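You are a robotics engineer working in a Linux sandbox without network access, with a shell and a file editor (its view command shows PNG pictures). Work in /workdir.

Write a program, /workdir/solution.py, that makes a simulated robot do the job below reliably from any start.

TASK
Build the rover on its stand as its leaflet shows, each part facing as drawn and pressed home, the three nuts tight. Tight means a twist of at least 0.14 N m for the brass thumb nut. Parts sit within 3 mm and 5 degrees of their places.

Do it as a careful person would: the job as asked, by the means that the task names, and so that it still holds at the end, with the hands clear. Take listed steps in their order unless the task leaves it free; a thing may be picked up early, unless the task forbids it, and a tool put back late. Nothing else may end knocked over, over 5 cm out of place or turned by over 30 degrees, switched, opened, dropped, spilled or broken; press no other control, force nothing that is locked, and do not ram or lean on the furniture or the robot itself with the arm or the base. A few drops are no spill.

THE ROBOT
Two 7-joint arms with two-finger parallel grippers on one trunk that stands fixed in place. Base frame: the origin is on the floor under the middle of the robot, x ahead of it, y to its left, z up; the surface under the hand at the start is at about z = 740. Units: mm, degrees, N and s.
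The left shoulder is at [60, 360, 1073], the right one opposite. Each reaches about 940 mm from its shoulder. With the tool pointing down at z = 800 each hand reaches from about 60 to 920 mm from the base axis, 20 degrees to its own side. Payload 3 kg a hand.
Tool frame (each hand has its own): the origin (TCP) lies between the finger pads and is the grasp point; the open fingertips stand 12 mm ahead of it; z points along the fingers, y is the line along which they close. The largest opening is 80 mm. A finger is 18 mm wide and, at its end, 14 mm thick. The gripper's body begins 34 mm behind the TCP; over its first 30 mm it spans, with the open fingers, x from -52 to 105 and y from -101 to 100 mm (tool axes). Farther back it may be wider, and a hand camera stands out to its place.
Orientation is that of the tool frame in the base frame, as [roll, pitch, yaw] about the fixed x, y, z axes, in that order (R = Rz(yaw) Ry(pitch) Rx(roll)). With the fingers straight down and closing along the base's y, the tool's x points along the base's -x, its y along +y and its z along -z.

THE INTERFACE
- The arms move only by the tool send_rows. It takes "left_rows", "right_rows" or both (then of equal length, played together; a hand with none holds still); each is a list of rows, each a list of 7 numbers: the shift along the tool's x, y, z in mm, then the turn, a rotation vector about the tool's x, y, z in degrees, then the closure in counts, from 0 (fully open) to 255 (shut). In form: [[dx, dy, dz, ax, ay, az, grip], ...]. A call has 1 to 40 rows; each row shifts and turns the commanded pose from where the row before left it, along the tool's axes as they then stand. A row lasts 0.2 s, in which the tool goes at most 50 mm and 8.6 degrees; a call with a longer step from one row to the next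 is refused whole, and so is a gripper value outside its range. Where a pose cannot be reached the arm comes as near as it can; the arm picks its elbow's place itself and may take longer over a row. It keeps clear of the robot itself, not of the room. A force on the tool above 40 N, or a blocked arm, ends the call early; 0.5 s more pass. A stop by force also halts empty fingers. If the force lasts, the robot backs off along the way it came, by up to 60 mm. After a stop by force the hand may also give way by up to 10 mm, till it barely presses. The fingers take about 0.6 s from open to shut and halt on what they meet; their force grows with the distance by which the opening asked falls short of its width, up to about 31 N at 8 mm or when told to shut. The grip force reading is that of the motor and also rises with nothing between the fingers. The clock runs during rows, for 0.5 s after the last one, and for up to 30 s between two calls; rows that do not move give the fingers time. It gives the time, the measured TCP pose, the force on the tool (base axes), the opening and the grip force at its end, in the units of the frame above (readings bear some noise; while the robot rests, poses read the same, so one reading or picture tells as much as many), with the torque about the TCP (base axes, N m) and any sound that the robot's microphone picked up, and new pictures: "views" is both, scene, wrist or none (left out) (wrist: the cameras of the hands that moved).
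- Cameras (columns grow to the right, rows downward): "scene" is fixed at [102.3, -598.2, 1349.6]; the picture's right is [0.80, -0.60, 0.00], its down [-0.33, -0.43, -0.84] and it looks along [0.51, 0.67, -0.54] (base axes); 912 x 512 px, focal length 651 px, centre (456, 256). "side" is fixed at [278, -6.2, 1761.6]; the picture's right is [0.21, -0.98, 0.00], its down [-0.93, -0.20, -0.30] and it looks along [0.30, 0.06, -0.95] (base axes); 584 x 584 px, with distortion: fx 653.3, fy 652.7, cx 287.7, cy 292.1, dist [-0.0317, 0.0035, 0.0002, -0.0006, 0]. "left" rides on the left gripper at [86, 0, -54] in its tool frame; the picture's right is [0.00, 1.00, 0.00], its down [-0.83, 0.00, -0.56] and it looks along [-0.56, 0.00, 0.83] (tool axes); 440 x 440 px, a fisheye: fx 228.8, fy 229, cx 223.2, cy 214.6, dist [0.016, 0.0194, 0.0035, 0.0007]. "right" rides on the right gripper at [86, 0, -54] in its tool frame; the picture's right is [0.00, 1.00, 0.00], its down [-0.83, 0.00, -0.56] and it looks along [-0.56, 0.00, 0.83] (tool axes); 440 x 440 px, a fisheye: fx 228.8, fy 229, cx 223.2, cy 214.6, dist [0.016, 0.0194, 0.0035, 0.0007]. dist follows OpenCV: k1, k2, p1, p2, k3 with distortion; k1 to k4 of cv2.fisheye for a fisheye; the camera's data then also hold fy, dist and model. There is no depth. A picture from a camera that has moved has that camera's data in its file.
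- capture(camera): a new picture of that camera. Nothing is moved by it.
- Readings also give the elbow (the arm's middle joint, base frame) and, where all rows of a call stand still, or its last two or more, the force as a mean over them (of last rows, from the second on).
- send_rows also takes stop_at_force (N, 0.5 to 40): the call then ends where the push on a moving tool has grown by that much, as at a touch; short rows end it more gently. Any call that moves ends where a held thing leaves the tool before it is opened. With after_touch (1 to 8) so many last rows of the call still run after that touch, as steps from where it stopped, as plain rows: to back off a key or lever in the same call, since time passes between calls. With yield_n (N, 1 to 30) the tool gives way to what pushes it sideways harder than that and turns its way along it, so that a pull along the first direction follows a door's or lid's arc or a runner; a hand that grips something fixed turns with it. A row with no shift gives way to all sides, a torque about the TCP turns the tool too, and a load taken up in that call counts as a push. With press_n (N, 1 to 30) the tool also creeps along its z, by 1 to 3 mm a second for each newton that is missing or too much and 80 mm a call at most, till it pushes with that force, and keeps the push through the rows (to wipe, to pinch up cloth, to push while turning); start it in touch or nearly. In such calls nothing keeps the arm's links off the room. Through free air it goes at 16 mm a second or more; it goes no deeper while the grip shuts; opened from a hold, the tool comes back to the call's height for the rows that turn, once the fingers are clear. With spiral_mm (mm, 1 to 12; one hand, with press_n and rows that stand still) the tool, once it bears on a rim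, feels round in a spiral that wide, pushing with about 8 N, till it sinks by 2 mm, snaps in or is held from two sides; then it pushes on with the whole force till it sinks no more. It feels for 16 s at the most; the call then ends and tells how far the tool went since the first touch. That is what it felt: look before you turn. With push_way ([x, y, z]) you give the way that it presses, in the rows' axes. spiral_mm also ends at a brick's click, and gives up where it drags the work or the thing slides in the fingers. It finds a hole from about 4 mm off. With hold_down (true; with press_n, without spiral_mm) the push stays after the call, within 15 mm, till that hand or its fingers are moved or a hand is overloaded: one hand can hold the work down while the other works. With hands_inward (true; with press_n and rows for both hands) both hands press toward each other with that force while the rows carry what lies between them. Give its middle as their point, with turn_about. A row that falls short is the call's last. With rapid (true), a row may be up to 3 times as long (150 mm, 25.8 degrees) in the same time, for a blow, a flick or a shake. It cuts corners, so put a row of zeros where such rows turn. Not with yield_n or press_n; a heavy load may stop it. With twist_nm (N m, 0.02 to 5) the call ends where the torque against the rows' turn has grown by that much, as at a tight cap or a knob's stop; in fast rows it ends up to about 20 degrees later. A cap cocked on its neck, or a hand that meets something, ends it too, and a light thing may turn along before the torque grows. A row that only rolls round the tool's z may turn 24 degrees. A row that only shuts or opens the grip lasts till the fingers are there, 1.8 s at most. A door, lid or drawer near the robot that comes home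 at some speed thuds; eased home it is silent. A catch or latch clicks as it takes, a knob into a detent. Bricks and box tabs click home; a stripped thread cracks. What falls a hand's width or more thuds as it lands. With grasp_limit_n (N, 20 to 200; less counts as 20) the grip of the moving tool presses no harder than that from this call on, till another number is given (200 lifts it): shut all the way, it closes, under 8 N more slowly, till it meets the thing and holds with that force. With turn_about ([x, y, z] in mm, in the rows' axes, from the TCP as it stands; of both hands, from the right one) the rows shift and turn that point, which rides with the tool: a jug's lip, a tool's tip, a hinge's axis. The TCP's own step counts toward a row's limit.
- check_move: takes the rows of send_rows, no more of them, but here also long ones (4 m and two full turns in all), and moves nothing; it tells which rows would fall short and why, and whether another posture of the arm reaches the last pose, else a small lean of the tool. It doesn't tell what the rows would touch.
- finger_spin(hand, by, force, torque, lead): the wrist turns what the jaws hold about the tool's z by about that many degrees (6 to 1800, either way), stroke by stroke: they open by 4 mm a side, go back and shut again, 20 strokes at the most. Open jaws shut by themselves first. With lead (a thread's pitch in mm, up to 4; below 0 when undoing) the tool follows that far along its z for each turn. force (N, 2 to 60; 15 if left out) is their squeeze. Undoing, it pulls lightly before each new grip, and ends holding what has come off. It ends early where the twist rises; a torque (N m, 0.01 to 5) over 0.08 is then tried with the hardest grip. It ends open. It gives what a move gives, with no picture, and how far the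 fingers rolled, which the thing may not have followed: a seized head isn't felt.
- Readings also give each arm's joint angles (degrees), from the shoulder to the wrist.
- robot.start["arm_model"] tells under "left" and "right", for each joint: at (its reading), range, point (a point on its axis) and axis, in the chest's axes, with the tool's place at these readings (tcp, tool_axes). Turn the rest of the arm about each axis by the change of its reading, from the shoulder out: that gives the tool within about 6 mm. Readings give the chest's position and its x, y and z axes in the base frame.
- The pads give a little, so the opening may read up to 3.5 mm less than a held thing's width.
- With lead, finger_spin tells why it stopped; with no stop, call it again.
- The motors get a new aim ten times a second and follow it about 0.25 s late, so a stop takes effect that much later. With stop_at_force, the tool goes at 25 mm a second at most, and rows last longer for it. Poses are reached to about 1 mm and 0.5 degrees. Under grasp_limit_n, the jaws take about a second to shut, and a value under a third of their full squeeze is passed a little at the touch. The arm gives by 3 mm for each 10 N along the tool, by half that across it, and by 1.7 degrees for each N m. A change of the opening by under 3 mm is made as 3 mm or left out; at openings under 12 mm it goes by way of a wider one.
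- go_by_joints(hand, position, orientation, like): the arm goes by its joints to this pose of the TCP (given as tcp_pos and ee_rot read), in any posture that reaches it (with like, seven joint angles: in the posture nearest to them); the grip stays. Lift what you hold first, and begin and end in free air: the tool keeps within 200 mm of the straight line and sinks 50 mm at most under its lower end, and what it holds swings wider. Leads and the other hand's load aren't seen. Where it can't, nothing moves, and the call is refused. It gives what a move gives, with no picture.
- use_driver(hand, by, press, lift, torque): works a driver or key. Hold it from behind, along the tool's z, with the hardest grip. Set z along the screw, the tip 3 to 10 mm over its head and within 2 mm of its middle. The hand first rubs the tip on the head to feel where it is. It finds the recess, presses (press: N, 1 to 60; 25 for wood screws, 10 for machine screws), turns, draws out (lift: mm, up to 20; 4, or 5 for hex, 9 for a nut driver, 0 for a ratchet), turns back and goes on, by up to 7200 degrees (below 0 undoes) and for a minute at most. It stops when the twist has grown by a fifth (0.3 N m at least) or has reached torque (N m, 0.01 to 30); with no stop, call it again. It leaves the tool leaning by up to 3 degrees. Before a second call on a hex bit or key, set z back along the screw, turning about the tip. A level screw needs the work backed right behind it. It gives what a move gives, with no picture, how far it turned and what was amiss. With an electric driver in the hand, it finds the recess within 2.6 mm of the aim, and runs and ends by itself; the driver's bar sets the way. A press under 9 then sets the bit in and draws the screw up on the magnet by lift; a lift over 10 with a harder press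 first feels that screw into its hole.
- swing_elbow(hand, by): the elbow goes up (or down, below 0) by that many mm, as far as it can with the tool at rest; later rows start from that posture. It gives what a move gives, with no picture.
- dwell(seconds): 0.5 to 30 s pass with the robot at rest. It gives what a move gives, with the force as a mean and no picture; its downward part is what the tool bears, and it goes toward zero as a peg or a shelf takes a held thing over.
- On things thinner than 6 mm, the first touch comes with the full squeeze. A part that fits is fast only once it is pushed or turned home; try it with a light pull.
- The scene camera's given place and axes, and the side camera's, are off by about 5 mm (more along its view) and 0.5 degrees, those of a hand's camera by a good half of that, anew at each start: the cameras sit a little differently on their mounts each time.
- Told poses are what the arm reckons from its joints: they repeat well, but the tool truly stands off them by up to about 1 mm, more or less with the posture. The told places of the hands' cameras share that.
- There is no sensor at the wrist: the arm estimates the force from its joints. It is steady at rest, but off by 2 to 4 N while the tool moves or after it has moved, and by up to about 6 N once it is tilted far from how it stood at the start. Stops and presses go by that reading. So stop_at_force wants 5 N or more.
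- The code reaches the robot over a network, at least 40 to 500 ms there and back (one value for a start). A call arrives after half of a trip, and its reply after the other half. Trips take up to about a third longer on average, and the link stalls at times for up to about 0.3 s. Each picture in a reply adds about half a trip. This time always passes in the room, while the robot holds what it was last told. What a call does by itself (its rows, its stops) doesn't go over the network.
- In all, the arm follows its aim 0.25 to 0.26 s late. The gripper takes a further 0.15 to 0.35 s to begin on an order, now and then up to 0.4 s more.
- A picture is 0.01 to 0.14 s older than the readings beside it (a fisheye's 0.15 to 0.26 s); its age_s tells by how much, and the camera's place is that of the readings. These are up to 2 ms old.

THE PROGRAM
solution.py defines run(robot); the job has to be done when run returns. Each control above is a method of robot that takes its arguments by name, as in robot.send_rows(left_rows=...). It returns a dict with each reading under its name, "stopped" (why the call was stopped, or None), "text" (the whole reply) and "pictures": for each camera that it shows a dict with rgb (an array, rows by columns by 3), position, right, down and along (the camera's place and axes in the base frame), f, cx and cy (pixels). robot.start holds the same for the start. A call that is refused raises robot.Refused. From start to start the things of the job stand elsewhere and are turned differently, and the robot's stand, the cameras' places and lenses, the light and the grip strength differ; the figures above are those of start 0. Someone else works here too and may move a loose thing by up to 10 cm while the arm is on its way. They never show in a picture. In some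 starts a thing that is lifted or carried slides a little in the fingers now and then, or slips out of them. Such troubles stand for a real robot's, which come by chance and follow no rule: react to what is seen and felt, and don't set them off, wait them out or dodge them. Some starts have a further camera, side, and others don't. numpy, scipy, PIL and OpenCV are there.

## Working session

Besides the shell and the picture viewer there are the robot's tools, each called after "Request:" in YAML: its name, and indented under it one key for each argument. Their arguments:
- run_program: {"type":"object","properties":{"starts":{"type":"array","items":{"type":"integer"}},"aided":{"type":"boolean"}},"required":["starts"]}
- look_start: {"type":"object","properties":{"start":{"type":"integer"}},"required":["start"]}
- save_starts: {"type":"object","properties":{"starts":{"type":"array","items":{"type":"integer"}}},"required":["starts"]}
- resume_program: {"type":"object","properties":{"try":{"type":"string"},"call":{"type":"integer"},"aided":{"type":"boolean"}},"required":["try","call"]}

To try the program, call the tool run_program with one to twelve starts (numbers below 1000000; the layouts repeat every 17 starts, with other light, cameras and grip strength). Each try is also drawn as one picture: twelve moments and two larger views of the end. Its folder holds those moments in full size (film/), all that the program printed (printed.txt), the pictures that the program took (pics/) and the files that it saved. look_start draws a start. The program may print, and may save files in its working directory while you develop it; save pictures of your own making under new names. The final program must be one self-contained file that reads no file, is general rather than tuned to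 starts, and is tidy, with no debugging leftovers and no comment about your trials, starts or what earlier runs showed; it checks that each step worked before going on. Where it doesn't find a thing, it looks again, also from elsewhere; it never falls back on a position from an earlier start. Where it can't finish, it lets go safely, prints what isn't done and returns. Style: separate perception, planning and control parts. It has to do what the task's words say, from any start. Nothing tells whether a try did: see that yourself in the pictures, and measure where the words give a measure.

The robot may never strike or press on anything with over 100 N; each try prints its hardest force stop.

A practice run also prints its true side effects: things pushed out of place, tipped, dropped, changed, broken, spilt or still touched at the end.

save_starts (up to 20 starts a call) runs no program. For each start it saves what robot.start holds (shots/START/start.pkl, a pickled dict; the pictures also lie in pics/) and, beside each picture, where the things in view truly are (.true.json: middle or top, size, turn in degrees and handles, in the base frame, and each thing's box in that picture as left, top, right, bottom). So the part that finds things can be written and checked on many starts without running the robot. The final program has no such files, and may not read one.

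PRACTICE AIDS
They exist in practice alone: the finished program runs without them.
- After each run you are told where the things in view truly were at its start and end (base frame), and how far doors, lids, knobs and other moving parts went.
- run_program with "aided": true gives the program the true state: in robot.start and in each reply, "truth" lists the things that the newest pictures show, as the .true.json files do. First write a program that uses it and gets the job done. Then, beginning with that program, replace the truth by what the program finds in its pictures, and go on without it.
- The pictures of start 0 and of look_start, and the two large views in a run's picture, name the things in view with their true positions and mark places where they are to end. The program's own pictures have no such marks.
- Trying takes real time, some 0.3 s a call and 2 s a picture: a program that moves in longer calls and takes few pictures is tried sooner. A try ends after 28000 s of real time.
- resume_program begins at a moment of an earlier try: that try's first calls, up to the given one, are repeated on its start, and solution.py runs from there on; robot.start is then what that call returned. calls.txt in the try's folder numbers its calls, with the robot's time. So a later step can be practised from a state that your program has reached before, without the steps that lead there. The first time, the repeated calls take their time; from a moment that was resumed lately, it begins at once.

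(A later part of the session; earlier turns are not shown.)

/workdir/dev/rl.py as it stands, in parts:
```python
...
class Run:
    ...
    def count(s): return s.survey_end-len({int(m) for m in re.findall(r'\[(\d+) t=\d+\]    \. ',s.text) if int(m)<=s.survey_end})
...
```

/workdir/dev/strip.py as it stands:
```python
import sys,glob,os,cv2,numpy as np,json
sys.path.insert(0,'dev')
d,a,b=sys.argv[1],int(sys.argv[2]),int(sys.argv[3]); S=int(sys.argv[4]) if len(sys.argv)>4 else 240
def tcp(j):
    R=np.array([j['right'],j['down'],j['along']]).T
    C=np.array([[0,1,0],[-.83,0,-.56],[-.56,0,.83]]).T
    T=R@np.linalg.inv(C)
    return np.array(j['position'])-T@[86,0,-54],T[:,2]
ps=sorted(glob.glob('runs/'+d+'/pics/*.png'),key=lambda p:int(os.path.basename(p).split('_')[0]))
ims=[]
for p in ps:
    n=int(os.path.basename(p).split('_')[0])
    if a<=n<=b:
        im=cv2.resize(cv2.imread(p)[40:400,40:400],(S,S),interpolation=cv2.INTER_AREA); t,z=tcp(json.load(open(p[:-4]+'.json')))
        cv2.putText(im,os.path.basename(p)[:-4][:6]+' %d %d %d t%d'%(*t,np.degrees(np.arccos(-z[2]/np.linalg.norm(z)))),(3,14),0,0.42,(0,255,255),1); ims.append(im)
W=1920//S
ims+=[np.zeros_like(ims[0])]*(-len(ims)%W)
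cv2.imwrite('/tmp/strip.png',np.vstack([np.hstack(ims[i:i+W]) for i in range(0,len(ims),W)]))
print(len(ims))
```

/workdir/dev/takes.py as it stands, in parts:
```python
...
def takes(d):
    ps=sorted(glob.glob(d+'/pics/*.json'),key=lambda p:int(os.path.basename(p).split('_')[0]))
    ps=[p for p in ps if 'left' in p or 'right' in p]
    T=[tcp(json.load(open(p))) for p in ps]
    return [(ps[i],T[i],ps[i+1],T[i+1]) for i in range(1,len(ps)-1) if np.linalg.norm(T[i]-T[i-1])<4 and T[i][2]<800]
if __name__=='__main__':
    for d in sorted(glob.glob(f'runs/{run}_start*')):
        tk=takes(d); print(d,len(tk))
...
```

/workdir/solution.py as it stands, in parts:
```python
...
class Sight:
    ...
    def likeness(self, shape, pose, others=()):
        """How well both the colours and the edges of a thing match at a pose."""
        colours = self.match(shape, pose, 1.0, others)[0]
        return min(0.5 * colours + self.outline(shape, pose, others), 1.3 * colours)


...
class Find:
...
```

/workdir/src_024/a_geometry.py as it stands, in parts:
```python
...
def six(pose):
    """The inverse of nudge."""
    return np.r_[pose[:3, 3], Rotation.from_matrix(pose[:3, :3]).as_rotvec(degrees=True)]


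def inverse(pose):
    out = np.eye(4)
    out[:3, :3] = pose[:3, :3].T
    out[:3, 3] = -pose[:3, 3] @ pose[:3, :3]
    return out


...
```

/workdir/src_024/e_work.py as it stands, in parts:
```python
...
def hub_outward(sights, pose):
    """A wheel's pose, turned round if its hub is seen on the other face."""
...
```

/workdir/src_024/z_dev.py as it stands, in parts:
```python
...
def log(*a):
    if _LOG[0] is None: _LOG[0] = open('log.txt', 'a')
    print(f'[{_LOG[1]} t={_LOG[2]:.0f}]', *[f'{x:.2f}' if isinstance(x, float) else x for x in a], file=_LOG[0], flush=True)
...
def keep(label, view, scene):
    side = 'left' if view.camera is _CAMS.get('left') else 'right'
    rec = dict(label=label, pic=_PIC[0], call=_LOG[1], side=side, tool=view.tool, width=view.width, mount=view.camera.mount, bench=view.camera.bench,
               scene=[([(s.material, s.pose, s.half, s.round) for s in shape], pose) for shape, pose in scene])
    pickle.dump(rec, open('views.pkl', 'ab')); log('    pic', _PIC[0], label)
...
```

```bash
cd /workdir; sed -n 1431,1905p solution.py
```

```text
def rough_grasps(kind, frames, tilts, slack):
    """The ways to pinch a part about its middle, the tool tilted in one of some frames, where the pads meet it opposite each other.

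    slack is how far the two touches may be out of line, as a share of the width."""
    found = []
    for frame, tilt, aside, bite in itertools.product(frames, tilts, (0, 5, -5), (7, 4, 1, -2)):
        pose = placed(frame, centre_of_mass(kind)) @ tool_pose((0, 0, 0), 0, tilt) @ shift(aside, 0, bite - 12)
        x, y, z = carry(inverse(pose), cloud(kind, 1.5)).T
        between, on_pad = (abs(x) < 10) & (z < 13), (abs(x) < 8) & (abs(z - 3) < 8)
        if on_pad.any() and np.ptp(y[between]) < 75.5:
            ends = y[between].min(), y[between].max()
            touches = [np.c_[x, z][on_pad & (abs(y - end) < 0.3 + 3 * slack)] for end in ends]
            if all(len(touch) for touch in touches):
                low, high = np.maximum(*(touch.min(0) for touch in touches)), np.minimum(*(touch.max(0) for touch in touches))
                if (high - low).min() > -1.5 - slack * np.ptp(ends) and (slack or (high - low).max() > 4):
                    cost = 12 / max((high - low).max(), 4) + length((low + high) / 2 - (-aside, 12 - bite)) / 10 + (7 - bite) / 6
                    cost += 20 * slack - min((high - low).min(), 0) / 2
                    found.append(Grasp(pose @ shift(y=np.mean(ends)), np.ptp(ends), cost, tilt, True))
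    return sorted(found, key=price)


@functools.lru_cache(maxsize=None)
def grasps_all_round(kind):
    """The ways to pinch a part along its x or its y, from whatever side."""
    yaws = {1: (90, 270), 2: (0,)}.get(ROUND.get(kind), (0, 90, 180, 270))
    return rough_grasps(kind, [turn(z=yaw) for yaw in yaws], range(-180, 180, 6), 0)


def grasps_from_above(kind, pose):
    """The ways to pinch a part as it lies, in whatever direction."""
    return rough_grasps(kind, [inverse(pose) @ turn(z=yaw) for yaw in range(0, 360, 15)], range(-36, 49, 12), 0.3)


def lookalikes(kind, pose, step=15):
    """The poses in which a part looks the same."""
    if kind not in ROUND:
        return pose[None]
    step, middle = step if abs(pose[2, ROUND[kind]]) > 0.9 else 6, shift(*centre_of_mass(kind))
    poses = np.array([pose @ middle @ turn(*np.eye(3)[ROUND[kind]] * angle) @ inverse(middle) for angle in range(0, 360, step)])
    reversible = kind == "sleeve" and leaning(kind, pose) > 45
    return np.vstack([poses, poses @ shift(z=28) @ turn(x=180)]) if reversible else poses


class Hold:
    """One end of a transfer: the part's pose, the tool's pose and how far the fingers open there."""

    def __init__(self, cost, part=None, tool=None, opening=None):
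        self.cost, self.part, self.tool, self.opening = cost, part, tool, opening


class Transfer:
    def __init__(self, cost, side=None, grasp=None, pick=None, place=None):
        self.cost, self.side, self.grasp, self.pick, self.place = cost, side, grasp, pick, place


class Stroke:
    """A way to turn a nut: the tool's pose about the nut's axis goes clockwise from the angle start by arc."""

    def __init__(self, cost, side=None, grasp=None, start=None, arc=None):
        self.cost, self.side, self.grasp, self.start, self.arc = cost, side, grasp, start, arc


def price(option):
    return option.cost


class Planner:
    """Plans among the things of a relief.  Gaps and offsets come with what speaks against them."""

    LOOK_HEIGHT = 60
    PICK_GAPS = (16, 0), (10, 0.4), (6, 1.2), (4, 2.5)
    RELEASE_GAPS = (4.5, 0), (2.5, 0.3)
    OFFSETS = (0, 0), (9, 1.5), (-9, 1.5), (17, 2.2), (-17, 2.2), (24, 3), (-24, 3), (27, 3), (-27, 3)
    SKEWS = 0, 15, -15, 30, -30, 45, -45

    def __init__(self, linkages, relief, shunned=()):
        self.linkages, self.relief, self.shunned = linkages, relief, shunned

    def hold(self, side, grasp, parts, gaps, ways=(), offsets=OFFSETS[:1], limit=math.inf):
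        """The best of some poses of a part for a grasp.  ways gives the further poses that the tool has to take.

        With an offset the hand stands to one side, and the closing fingers draw the part to their middle."""
        options, tools = [], parts @ grasp.pose
        steep = -tools[:, 2, 2] > (0.4 if grasp.rough else 0.55)
        parts = parts[steep & (abs(tools[:, 2, 1]) < 0.6) & (headroom(tools, grasp.width) > 0.3)]
        for offset, dislike in offsets if len(parts) else ():
            tools = np.array([way @ parts @ grasp.pose @ shift(y=offset) for way in (np.eye(4), *ways)])
            slant = abs(tools[0, :, 2, 1])
            strain = self.linkages[side].strain(np.concatenate([tools, shift(z=self.LOOK_HEIGHT) @ tools[-1:]])).max(0)
            costs = np.where(offset and slant > 0.1, math.inf, dislike + strain + 4 * slant ** 2)
            options += [(costs[n], parts[n], tools[:, n], offset) for n in np.flatnonzero(costs < limit)]
        best = Hold(math.inf)
        for cost, part, tools, offset in sorted(options, key=first):
            if cost >= limit:
                break
            if offset and self.relief.room(carry(tools[0], lane(round(grasp.width), offset)), 0) < 0:
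                continue
            span = grasp.width + 2 * abs(offset)
            cost += max(self.relief.hand_cost(tool) for tool in tools)
            cost += sum(3 for pose in self.shunned if max(apart(pose, tools[0])) < 14)
            for gap, dislike in gaps:
                if cost + dislike < limit and span + gap < 80:
                    total = cost + dislike + max(self.relief.finger_cost(tool, span + gap) for tool in tools)
                    if total < limit:
                        best, limit = Hold(total, part, tools[0], span + gap), total
        return best

    def pick(self, side, kind, grasp, starts, limit):
        offsets = self.OFFSETS[:1 if kind == "wheel" else None]
        return self.hold(side, grasp, starts, self.PICK_GAPS, (), offsets, limit)

    def transfer(self, kind, start, goal, ways=(), limit=math.inf):
        """The best way to take a part straight from its start to its goal."""
        best = Transfer(math.inf)
        starts, goals = lookalikes(kind, start), lookalikes(kind, goal)
        for grasp, side in itertools.product(grasps(kind), self.linkages):
            if grasp.cost < limit:
                place = self.hold(side, grasp, goals, self.RELEASE_GAPS, ways, limit=limit - grasp.cost)
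                if place.cost < math.inf:
                    pick = self.pick(side, kind, grasp, starts, limit - grasp.cost - place.cost)
                    if pick.cost < math.inf:
                        best = Transfer(grasp.cost + place.cost + pick.cost, side, grasp, pick, place)
                        limit = best.cost - 0.2
        return best

    def grip(self, ways, seats, gaps=PICK_GAPS):
        """The best of some ways to get at a fitted part."""
        best = Transfer(math.inf)
        for grasp, side in itertools.product(ways, self.linkages):
            if grasp.cost < best.cost:
                pick = self.hold(side, grasp, seats, gaps, limit=best.cost - grasp.cost)
                best = min(best, Transfer(grasp.cost + pick.cost, side, grasp, pick), key=price)
        return best

    def stops(self, kind):
        """Poses in which a part can be set down on the bench, spot by spot."""
        yaws = (0,) if ROUND.get(kind) == 2 else range(0, 360, 45)
        for spot in self.relief.free_spots():
            poses = [shift(*spot[:2]) @ turn(z=yaw) @ rests(kind)[0] for yaw in yaws]
            yield [pose for pose in poses if self.relief.has_room_for(kind, pose)]

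    def lifts(self, kind, starts, ways, limit, spread):
        """Transfers without a place for those of some grasps that cost up to spread more than the best."""
        found = []
        for grasp, side in itertools.product(ways, self.linkages):
            if grasp.cost < limit:
                pick = self.pick(side, kind, grasp, starts, limit - grasp.cost)
                if pick.cost < math.inf:
                    found.append(Transfer(grasp.cost + pick.cost, side, grasp, pick))
                    limit = min(limit, found[-1].cost + spread)
        return sorted(found, key=price)

    def picks(self, kind, start, limit=math.inf):
        """The best ways just to lift a part."""
        starts, found = lookalikes(kind, start, 5), []
        if leaning(kind, start) < 20:
            found = self.lifts(kind, starts, grasps(kind, self.SKEWS), limit, 2.5)[:12]
        if has_fallen(kind, start) and not found:
            found = self.lifts(kind, starts[::3], grasps_all_round(kind), limit, 8)
        return found or self.lifts(kind, start[None], grasps_from_above(kind, start), limit, 3)

    def righting(self, kind, picks, facing):
        """The transfer, among some picks, that leaves a fallen part as near to upright as can be at a free spot.

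        Where it is likely to fall over again, it is turned by about facing, so that the hand gets at it another way."""
        options, best, spots = [], Transfer(math.inf), self.relief.free_spots()[:4]
        for leg, tilt in itertools.product(picks, range(-36, 67, 3)):
            parts = [tool_pose((0, 0, 0), 0, tilt + slip) @ inverse(leg.grasp.pose) for slip in (0, -6, 6, -12, 12)]
            ends = np.array([lean_at_rest(kind, tuple(part[2, :3].round(2))) for part in parts])
            cost = leg.cost + np.mean(9 * (ends > 8) + ends / 12) + leaning(kind, parts[0]) / 8
            options.append((cost, leg, parts[0], range(facing - 45, facing + 46, 30) if ends[0] > 8 else range(0, 360, 30)))
        for cost, leg, part, yaws in sorted(options, key=first):
            if cost >= best.cost - 0.2:
                break
            part = grounded(kind, placed(part, (0, 0, 0)))
            lowest = headroom(part @ leg.grasp.pose, 40)
            if lowest > 2 and cost + 4 * (lowest < 4.3) < best.cost - 0.2:
                parts = [shift(*spot[:2]) @ turn(z=yaw) @ part for spot in spots for yaw in yaws]
                parts = np.array([pose for pose in parts if self.relief.has_room_for(kind, pose)]).reshape(-1, 4, 4)
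                place = self.hold(leg.side, leg.grasp, parts, ((79.9 - leg.grasp.width, 0), (12, 1.5)), limit=best.cost - cost)
                if place.cost < math.inf:
                    best = Transfer(cost + place.cost, leg.side, leg.grasp, leg.pick, place)
        return best

    def relay(self, kind, start, goal, ways=(), limit=math.inf):
        """The first of two transfers that take a part to its goal by way of a free spot.  Its cost is that of both."""
        best, picks = Transfer(math.inf), self.picks(kind, start, limit)
        for count, stops in enumerate(self.stops(kind) if picks else ()):
            for stop in stops:
                second = self.transfer(kind, stop, goal, ways, limit - picks[0].cost).cost
                for leg in picks:
                    cost = leg.cost + second
                    if cost < limit:
                        place = self.hold(leg.side, leg.grasp, lookalikes(kind, stop), self.PICK_GAPS, limit=limit - cost)
                        if place.cost < math.inf:
                            best = Transfer(cost + place.cost, leg.side, leg.grasp, leg.pick, place)
                            limit = best.cost - 0.2
            if best.cost < picks[0].cost + 2 + 1.5 * count:
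                break
        return best

    def stroke(self, centre):
        """The best way to turn the nut that sits at a centre."""
        best, angles = Stroke(math.inf), np.arange(0, 360, 10)
        spins = np.array([shift(*centre) @ turn(z=angle) for angle in angles])
        for grasp, (side, linkage) in itertools.product(grasps("nut"), self.linkages.items()):
            tools = spins @ grasp.pose
            strains = linkage.strain(tools)
            if grasp.cost + 300 / min(270, 10 * (strains < 3).sum() + 1) < best.cost:
                costs = [strain + self.relief.hand_cost(tool) + self.relief.finger_cost(tool, grasp.width + 6)
                         if strain < 3 else math.inf for strain, tool in zip(strains, tools)]
                for start in range(len(angles)):
                    worst = np.maximum.accumulate(np.take(costs, start - np.arange(28), mode="wrap"))
                    totals = grasp.cost + worst[1:] + 300 / angles[1:28]
                    if totals.min() < best.cost:
                        best = Stroke(totals.min(), side, grasp, angles[start], angles[1 + totals.argmin()])
        return best

    def route(self, side, start, goal, roll, points):
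        """Legs, each a list of poses, that lead from start to goal and keep some points of the tool clear of everything."""
        best, linkage, floor = (math.inf, None), self.linkages[side], min(start[2, 3], goal[2, 3])
        detours = itertools.product((0, 80, 170), (0, 20, 45, 75, 110, 150, 200))
        for back, rise in sorted(detours, key=lambda detour: 2 * detour[0] + detour[1]):
            corners = [raised(pose, max(0.0, floor + rise - pose[2, 3])) for pose in (start, goal)]
            corners[1:1] = [moved(pose, (-min(back, max(0.0, pose[0, 3] - 480)), 0, 0)) for pose in corners if back]
            legs, middle = [[pose] for pose in corners + [goal]], len(corners) // 2
            legs[middle] = linkage.sweep(corners[middle - 1], corners[middle], roll)
            poses = sum(legs[:-1], [])
            strains = linkage.strain(np.array(poses))
            faults = sum(strain == math.inf and apart(start, pose)[0] > 5 for pose, strain in zip(poses, strains))
            fine = (a @ nudge(six(inverse(a) @ b) * share) for a, b in zip(poses, poses[1:])
                    for share in np.linspace(0, 1, 3 + int(apart(a, b)[0] / 12))[1:])
            for pose in itertools.chain(poses[:1], fine):
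                if faults >= best[0]:
                    break
                faults += {10: 0, 4: 3, 1.5: 10}.get(self.relief.room(carry(pose, points) - 4 * UP, 10), 100)
            best = min(best, (faults, legs), key=first)
            if not faults:
                break
        return best[1]


# ----------------------------------------------------------------------------
# Control: one arm
# ----------------------------------------------------------------------------


class Setback(Exception):
    """Something didn't go as planned; the step can be tried again."""


class Load:
    """A part in a hand: where it came from, its pose in the tool's frame, and the view of it as it was taken."""

    def __init__(self, kind, grasp, origin, pose, view):
        self.kind, self.grasp, self.origin, self.view = kind, grasp, origin, view
        self.pose = self.pose_as_taken = pose


class Arm:
    """One arm with its hand and camera.  aim is the pose that the rows sent so far add up to."""

    PLAIN = [0, -20, 0, 140, 0, 60, 0]

    def __init__(self, robot, side):
        self.robot, self.side = robot, side
        self.linkage = Linkage(robot.start, side)
        self.camera = Camera(robot.start["pictures"][side])
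        self.snapped, self.parked, self.load = False, False, None
        self._read(robot.start)
        self.aim, self.opening = self.pose.copy(), 80.0

    def _read(self, reply):
        self.reply = reply
        self.pose = shift(*reply[self.side + "_tcp_pos"])
        self.pose[:3, :3] = Rotation.from_euler("xyz", reply[self.side + "_ee_rot"], degrees=True).as_matrix()
        self.width = reply[self.side + "_gripper_width"]
        self.force = np.array(reply[self.side + "_ft_force"], float)
        self.torque = np.array(reply[self.side + "_torque"], float)
        self.joints = reply[self.side + "_joint angles"]
        self.snapped |= "snap" in reply["text"].partition("heard")[2]
        return reply

    @property
    def empty(self):
        return self.width < 2

    def _rows(self, poses, step):
        """Rows of tenths of a mm or degree, each with the aim that it leads to."""
        rows, aim, last = [], self.aim, self.aim
        for pose in poses:
            way = six(inverse(last) @ pose)
            count = math.ceil(max(length(way[:3]) / step, length(way[3:]) / 8.3) - 0.004)
            for share in range(1, count + 1):
                row = np.round(six(inverse(aim) @ last @ nudge(way * share / count)), 1)
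                aim = aim @ nudge(row)
                rows.append((row, aim))
            last = pose if count else last
        return rows

    def _send(self, rows, rest, bearing=False, **options):
        rows = rows + [(np.zeros(6), rows[-1][1] if rows else self.aim)] * rest
        for start in range(0, len(rows), 40):
            batch = rows[start:start + 40]
            grip = int(np.clip(round(255 * (1 - self.opening / 80)), 0, 255))
            numbers = [[float(value) for value in row] + [grip] for row, _ in batch]
            reply = self._read(self.robot.send_rows(**{self.side + "_rows": numbers}, **options))
            distance, angle = apart(batch[-1][1], self.pose)
            short = bool(reply["stopped"]) or (not bearing and (distance > 6 or angle > 4))
            self.aim = self.pose.copy() if short or "press_n" in options else batch[-1][1]
            if self.load and "left the tool" in str(reply["stopped"]) and not self.empty:
                self.move(rest=4)
            if self.load and self.empty:
                raise Setback("the part slipped out of the fingers")
            if short:
                return False
        return True

    def move(self, *poses, step=45.0, rest=0, **options):
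        """Go through the poses and stand still for some rows.  Tells whether the last pose was reached."""
        return self._send(self._rows(poses, step), rest, **options)

    def roll(self, angle):
        """Turn about the tool's own z, which may go faster than other turns."""
        count = math.ceil(abs(angle) / 23.5)
        row = np.array([0, 0, 0, 0, 0, round(angle / count, 1)])
        return self._send([(row, self.aim @ nudge(row * (n + 1))) for n in range(count)], 0)

    def circle(self, centre, angle, sink=0.0, **options):
        """Turn clockwise about the upright through a point, sinking a little on the way."""
        shares = np.linspace(0, 1, math.ceil(abs(angle) / (4 if options else 8)) + 1)[1:]
        return self.move(*(raised(spun(self.aim, centre, -angle * share), -sink * share) for share in shares), **options)

    def rise(self, height=Planner.LOOK_HEIGHT):
        """Go up; empty fingers first slide off along their pads."""
        clear = moved(self.aim, 12 * (UP if self.load else unit(across(UP, self.aim[:3, 1]))))
        self.move(clear, raised(clear, height - 12), step=12)

    def settle(self, goal, within=0.35):
        """Go to a pose in free air, then take out what the joints' friction leaves."""
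        reached = self.move(goal, step=12, rest=1)
        for _ in range(2):
            if reached and max(apart(self.pose, goal)) > within:
                self.aim = self.pose.copy()
                reached = self.move(goal, rest=1)
        return reached

    def feel(self, goal, step=3):
        """Go slowly toward a pose.  A touch counts when it is felt twice at one place.  Tells whether the way was free."""
        touched = None
        for _ in range(5):
            if self.move(goal, step=step, stop_at_force=7):
                return True
            if touched is not None and apart(touched, self.pose)[0] < 1.5:
                break
            touched = self.pose
        return False

    def spiral(self, way, force, width):
        """Feel round for a hole, pushing along a way."""
        self.move(rest=3, press_n=force, spiral_mm=width, push_way=[float(value) for value in way @ self.pose[:3, :3]])

    def push(self, way, forces):
        """Bear straight along a way with one force after another till something snaps, then ease off."""
        idle, free = self.force, True
        for force in forces:
            missing = force * way + self.force - idle
            free = self.move(moved(self.aim, 0.15 * missing + 0.22 * (missing @ way) * way), step=3, rest=1, bearing=True)
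            if self.snapped or not free:
                break
        if free:
            self.move(placed(self.aim, self.pose[:3, 3]), step=5, rest=1)

    def spin_tight(self, torque, pitch):
        """Whether the nut between the open fingers comes to bear a twist about the tool's z."""
        reply = self._read(self.robot.finger_spin(hand=self.side, by=120, force=30, torque=torque, lead=pitch))
        self.aim = self.pose.copy()
        return "torque" in str(reply["stopped"])

    def jaws(self, opening, rest=1):
        self.opening = opening
        self.move(rest=rest)

    def let_go(self, opening):
        held, self.load = self.width, None
        for more in 0, 3, 6:
            self.jaws(min(max(opening, held + 3) + more, 80), 2)
            if self.width > held + 1.8:
                return

    def askew(self):
        """Whether the elbow or the wrist has wandered far from its plain posture."""
        return abs(self.joints[2]) > 45 or abs(self.joints[4]) > 115

    def straighten(self):
        if abs(self.joints[2]) > 25 or abs(self.joints[4]) > 60:
            position, orientation = (self.reply[self.side + name] for name in ("_tcp_pos", "_ee_rot"))
            with contextlib.suppress(self.robot.Refused):
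                self._read(self.robot.go_by_joints(hand=self.side, position=position, orientation=orientation, like=self.PLAIN))
                self.aim = self.pose.copy()

    def view(self):
        self.move(rest=1)
        reply = self.robot.capture(camera=self.side)
        return View(self.camera, reply["pictures"][self.side], self.pose, self.width)


# ----------------------------------------------------------------------------
# Control: the job
# ----------------------------------------------------------------------------


class Builder:
    ATTEMPTS = 20
    THREAD_PITCH, TIGHT = 1.25, 0.14

    def __init__(self, robot):
        self.robot = robot
        self.arms = {side: Arm(robot, side) for side in ("left", "right")}
        self.work, self.shunned, self.last_seen, self.thread, self.trouble = None, [], {}, 0.0, ""
        self.chance, self.jolted = np.random.default_rng(0), False

    # Moving about

    def planner(self, without=(), fitted=None):
        relief = Relief(self.work.bench, self.work.scene(without, fitted))
        return Planner({side: arm.linkage for side, arm in self.arms.items()}, relief, self.shunned)

    def use(self, side):
        """One arm, with the other out of its way."""
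        for arm in self.arms.values():
            if arm.side != side or arm.askew():
                self.park(arm)
        self.arms[side].parked = False
        return self.arms[side]

    def park(self, arm):
        if not arm.parked:
            self.travel(arm, tool_pose((430, -arm.linkage.sense * 600, 1030), 180 - arm.linkage.sense * 25))
            arm.straighten()
            arm.parked = True
        return True

    def legs(self, arm, goal):
        if self.work is None:
            return [arm.linkage.sweep(arm.aim, goal, arm.joints[6])]
        points = [HAND_POINTS, finger_points(round(max(arm.width, arm.opening)))]
        points += [carry(arm.load.pose, cloud(arm.load.kind, 4))] if arm.load else []
        return self.planner().route(arm.side, arm.aim, goal, arm.joints[6], np.vstack(points))

    def travel(self, arm, goal):
        for _ in range(3):
            if all(arm.move(*leg, step=45 if len(leg) > 1 else 30) for leg in self.legs(arm, goal)):
                if apart(arm.aim, arm.pose)[0] > 1.3:
                    arm.settle(goal, 1.3)
                return
            if length(arm.force) > 12:
                arm.rise(30)
                break
        raise Setback("the arm fell short")

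    def look(self, side, point, yaw=180, tilt=15, ahead=190):
        """A list with a sight of a point, or with none where the arm can't get one."""
        relief = self.work and self.planner().relief
        for pose in self.arms[side].linkage.vantages(np.asarray(point, float), yaw, tilt, ahead):
            if not relief or relief.room(carry(pose, HAND_POINTS) - 15 * UP, 10) == 10:
                arm = self.use(side)
                self.attempt(self.travel, arm, pose)
                return [Sight(arm.view())]
        return []

    def nearer_side(self, point):
        return min(self.arms, key=lambda side: length(point - self.arms[side].linkage.shoulder) + 40 * self.arms[side].parked)
```

```bash
cd /workdir; cat > dev/extra.py <<'E'
import sys,glob,os,cv2,numpy as np,json
run=sys.argv[1]
exec(open('dev/takes.py').read().split("if __name__")[0])
ims=[]
for d in sorted(glob.glob(f'runs/{run}_start*')):
    for p,t,q,u in takes(d):
        if u[2]>875:
            a=cv2.resize(cv2.imread(p[:-5]+'.png')[170:400,105:335],(160,160),interpolation=cv2.INTER_AREA)
            b=cv2.resize(cv2.imread(q[:-5]+'.png')[60:400,50:390],(160,160),interpolation=cv2.INTER_AREA)
            cv2.putText(a,d[-3:]+' '+os.path.basename(p)[:-5][:6],(2,12),0,0.45,(0,255,255),1); cv2.putText(b,os.path.basename(q)[:-5][:6],(2,12),0,0.45,(0,255,255),1)
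            ims.append(np.vstack([a,b]))
print(len(ims))
W=12
ims+=[np.zeros_like(ims[0])]*(-len(ims)%W)
cv2.imwrite('/tmp/extra.png',np.vstack([np.hstack(ims[i:i+W]) for i in range(0,len(ims),W)]))
E
python3 dev/extra.py 024; python3 dev/strip.py 024_start218 370 432
```

```text
23
16
```

View /tmp/extra.png

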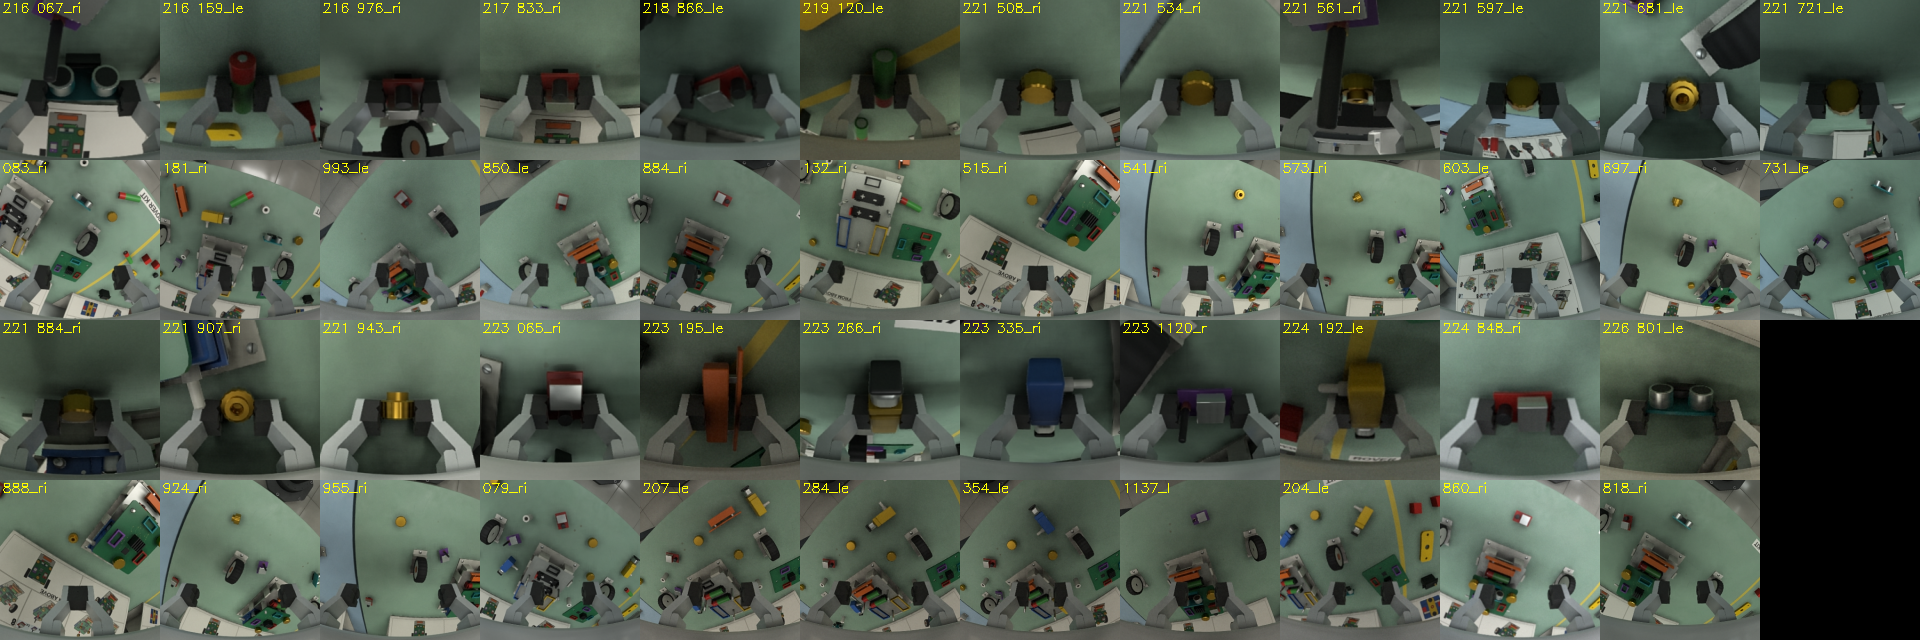

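View /tmp/strip.png

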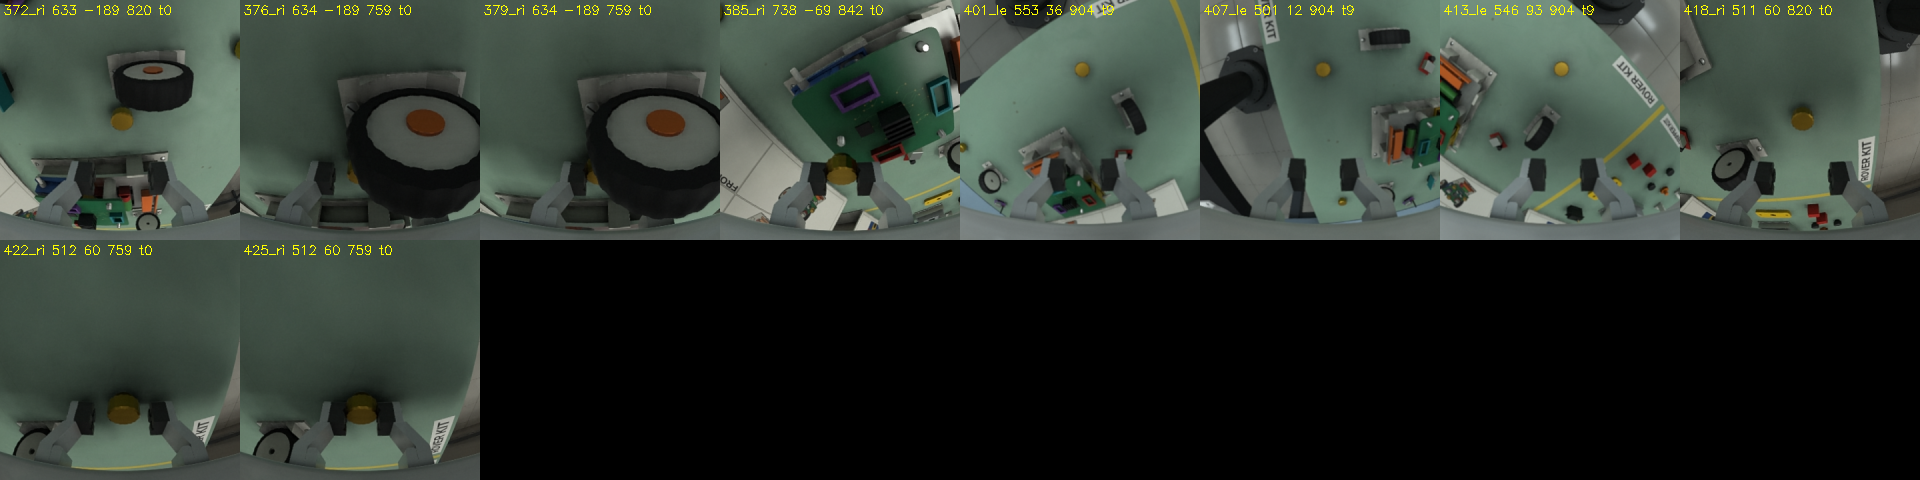

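```bash
cd /workdir; python3 dev/strip.py 024_start219 55 160; sed -n 100,135p runs/024_start219/calls.txt | tr '\n' ';'
```

```text
24
100 146.5 s send_rows;101 147.3 s send_rows;102 147.3 s capture;103 148.6 s send_rows;104 149.6 s send_rows;105 151.9 s send_rows;106 156.1 s send_rows;107 156.9 s send_rows;108 160.5 s send_rows;109 161.3 s send_rows;110 162.3 s send_rows;111 163.2 s send_rows;112 164.0 s send_rows;113 164.1 s capture;114 166.7 s send_rows;115 167.5 s send_rows;116 168.2 s send_rows;117 168.3 s capture;118 172.7 s send_rows;119 173.5 s send_rows;120 174.2 s send_rows;121 174.3 s capture;122 177.4 s send_rows;123 178.2 s send_rows;124 178.9 s send_rows;125 179.0 s capture;126 180.4 s send_rows;127 182.7 s send_rows;128 183.5 s send_rows;129 183.6 s capture;130 185.1 s send_rows;131 185.9 s send_rows;132 186.0 s capture;133 187.2 s send_rows;134 188.5 s send_rows;135 189.4 s send_rows;
```

View /tmp/strip.png

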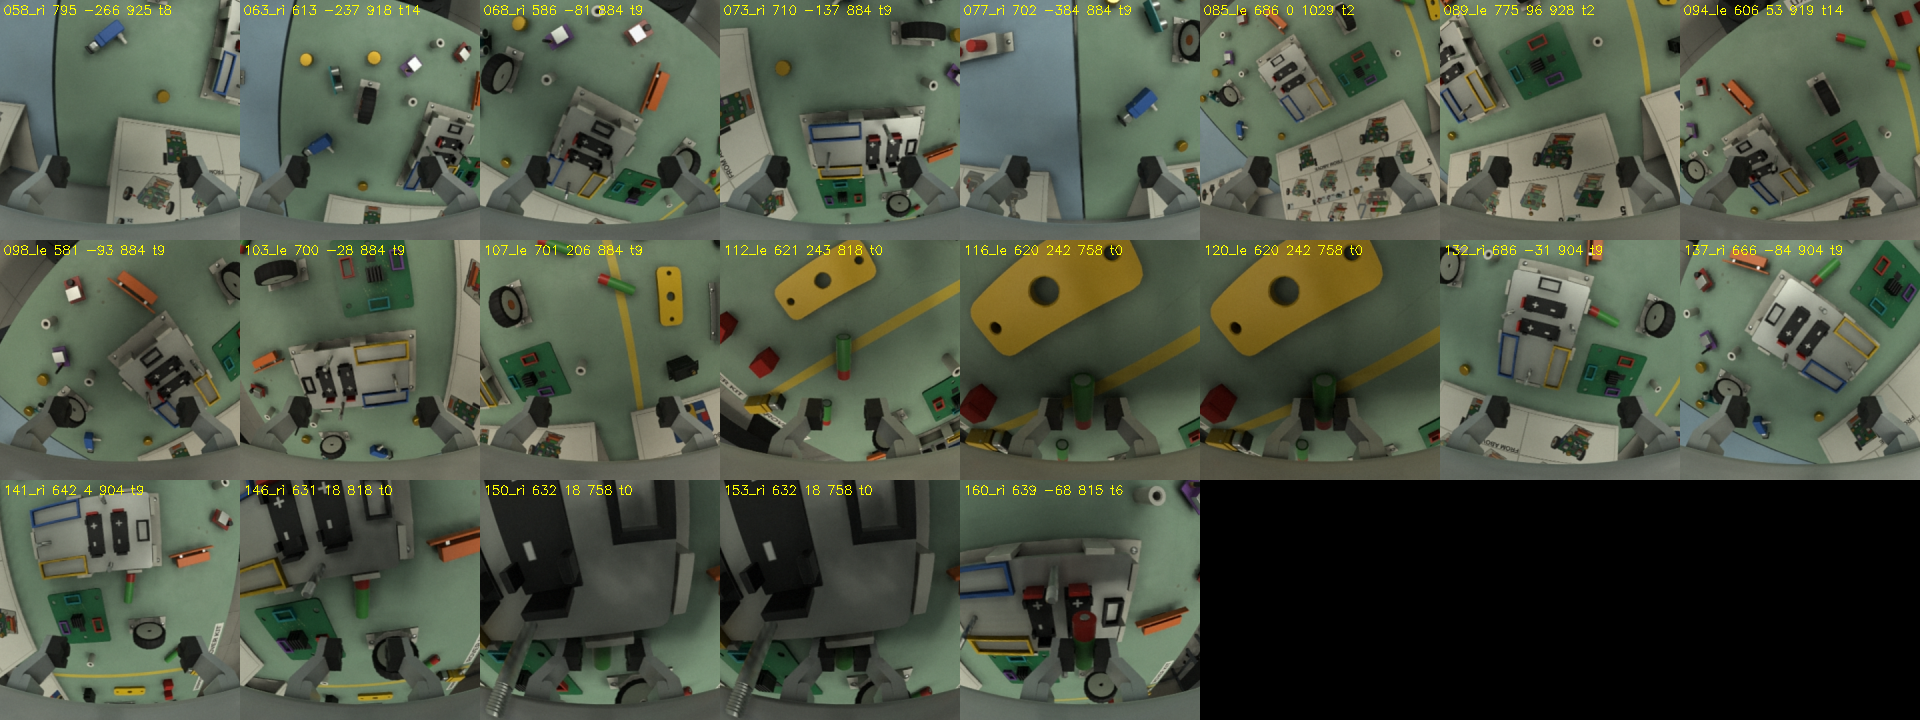

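```bash
cd /workdir; cp solution.py solution_024.py; head -12 src/a_geometry.py; grep -n -B2 -A3 "return seen$" src/e_work.py; cat dev/build.py; grep -n "park" src/*.py
```

```text
import contextlib
import functools
import itertools
import math

import cv2
import numpy as np
from scipy.ndimage import maximum_filter1d, minimum_filter1d
from scipy.spatial import ConvexHull
from scipy.spatial.transform import Rotation

# ----------------------------------------------------------------------------
163-        seen = Find(find.kind, hub_outward([sight], pose) if find.kind == "wheel" else pose, sight.likeness(shape, pose, others))
164-        log('confirm', find.kind, seen.score, six(inverse(find.pose) @ pose)[[0, 1, 5]]); keep('confirm', view, [(shape, pose)] + others)  #dev
165:        return seen
166-
167-    def confirm(self, find, view):
168-        """Whether a loose part is seen near its place, which is then brought up to date."""
"""python3 dev/build.py final | dev [extra.py]"""
import sys,glob,re
mode=sys.argv[1]
parts=[open(f).read().strip('\n') for f in sorted(glob.glob('/workdir/src/[a-i]_*.py'))]
text='\n\n\n'.join(parts)+'\n'
if mode=='final':
    text=''.join(l for l in text.splitlines(True) if not l.rstrip().endswith('#dev'))
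else:
    text+='\n\n'+open('/workdir/src/z_dev.py').read()
    for f in sys.argv[2:]: text+='\n\n'+open(f).read()
open('/workdir/solution.py','w').write(text)
compile(text,'solution.py','exec'); print(len(text.splitlines()),'lines')
src/g_arm.py:27:        self.snapped, self.parked, self.load = False, False, None
src/h_job.py:27:                self.park(arm)
src/h_job.py:28:        self.arms[side].parked = False
src/h_job.py:31:    def park(self, arm):
src/h_job.py:32:        if not arm.parked:
src/h_job.py:35:            arm.parked = True
src/h_job.py:67:        return min(self.arms, key=lambda side: length(point - self.arms[side].linkage.shoulder) + 40 * self.arms[side].parked)
src/h_job.py:71:        return sorted(self.arms, key=lambda side: self.arms[side].parked)
src/h_job.py:566:            self.attempt(self.park, self.arms[side])
```

```bash
cd /workdir; python3 - <<'E'
def sub(f,a,b):
    t=open('src/'+f).read(); assert t.count(a)==1,(f,a,t.count(a)); open('src/'+f,'w').write(t.replace(a,b))
sub('a_geometry.py','import contextlib\n','''"""Builds the rover on its stand, in the order of its leaflet.

Perception draws models of the kit's parts and fits them to the hand cameras' pictures.  Planning chooses an arm, a
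grasp and a route over a height map of the bench.  Control takes each part to its seat, presses or screws it home, and
checks it before it goes on; a part that has slipped or been moved is looked for again."""

import contextlib
''')
sub('e_work.py','''        seen = Find(find.kind, hub_outward([sight], pose) if find.kind == "wheel" else pose, sight.likeness(shape, pose, others))
        log('confirm', find.kind, seen.score, six(inverse(find.pose) @ pose)[[0, 1, 5]]); keep('confirm', view, [(shape, pose)] + others)  #dev
        return seen
''','''        log('confirm', find.kind, sight.likeness(shape, pose, others), six(inverse(find.pose) @ pose)[[0, 1, 5]]); keep('confirm', view, [(shape, pose)] + others)  #dev
        return Find(find.kind, hub_outward([sight], pose) if find.kind == "wheel" else pose, sight.likeness(shape, pose, others))
''')
sub('h_job.py','''            arm.parked = True
        return True
''','''            arm.parked = True
''')
E
python3 dev/build.py final; python3 dev/names.py; diff solution_024.py solution.py; cp -r src src_025
```

```text
2389 lines
unused globals ['LIKENESS', 'material', 'run']
unused methods []
unknown attrs ['Refused', 'align_vectors', 'as_matrix', 'as_rotvec', 'at', 'capture', 'default_rng', 'finger_spin', 'from_euler', 'from_matrix', 'go_by_joints', 'integers', 'lru_cache', 'send_rows', 'suppress', 'uniform', 'vertices']
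long lines 0
0a1,6
> """Builds the rover on its stand, in the order of its leaflet.
> 
> Perception draws models of the kit's parts and fits them to the hand cameras' pictures.  Planning chooses an arm, a
> grasp and a route over a height map of the bench.  Control takes each part to its seat, presses or screws it home, and
> checks it before it goes on; a part that has slipped or been moved is looked for again."""
> 
1192,1193c1198
<         seen = Find(find.kind, hub_outward([sight], pose) if find.kind == "wheel" else pose, sight.likeness(shape, pose, others))
<         return seen
---
>         return Find(find.kind, hub_outward([sight], pose) if find.kind == "wheel" else pose, sight.likeness(shape, pose, others))
1874d1878
<         return True
```

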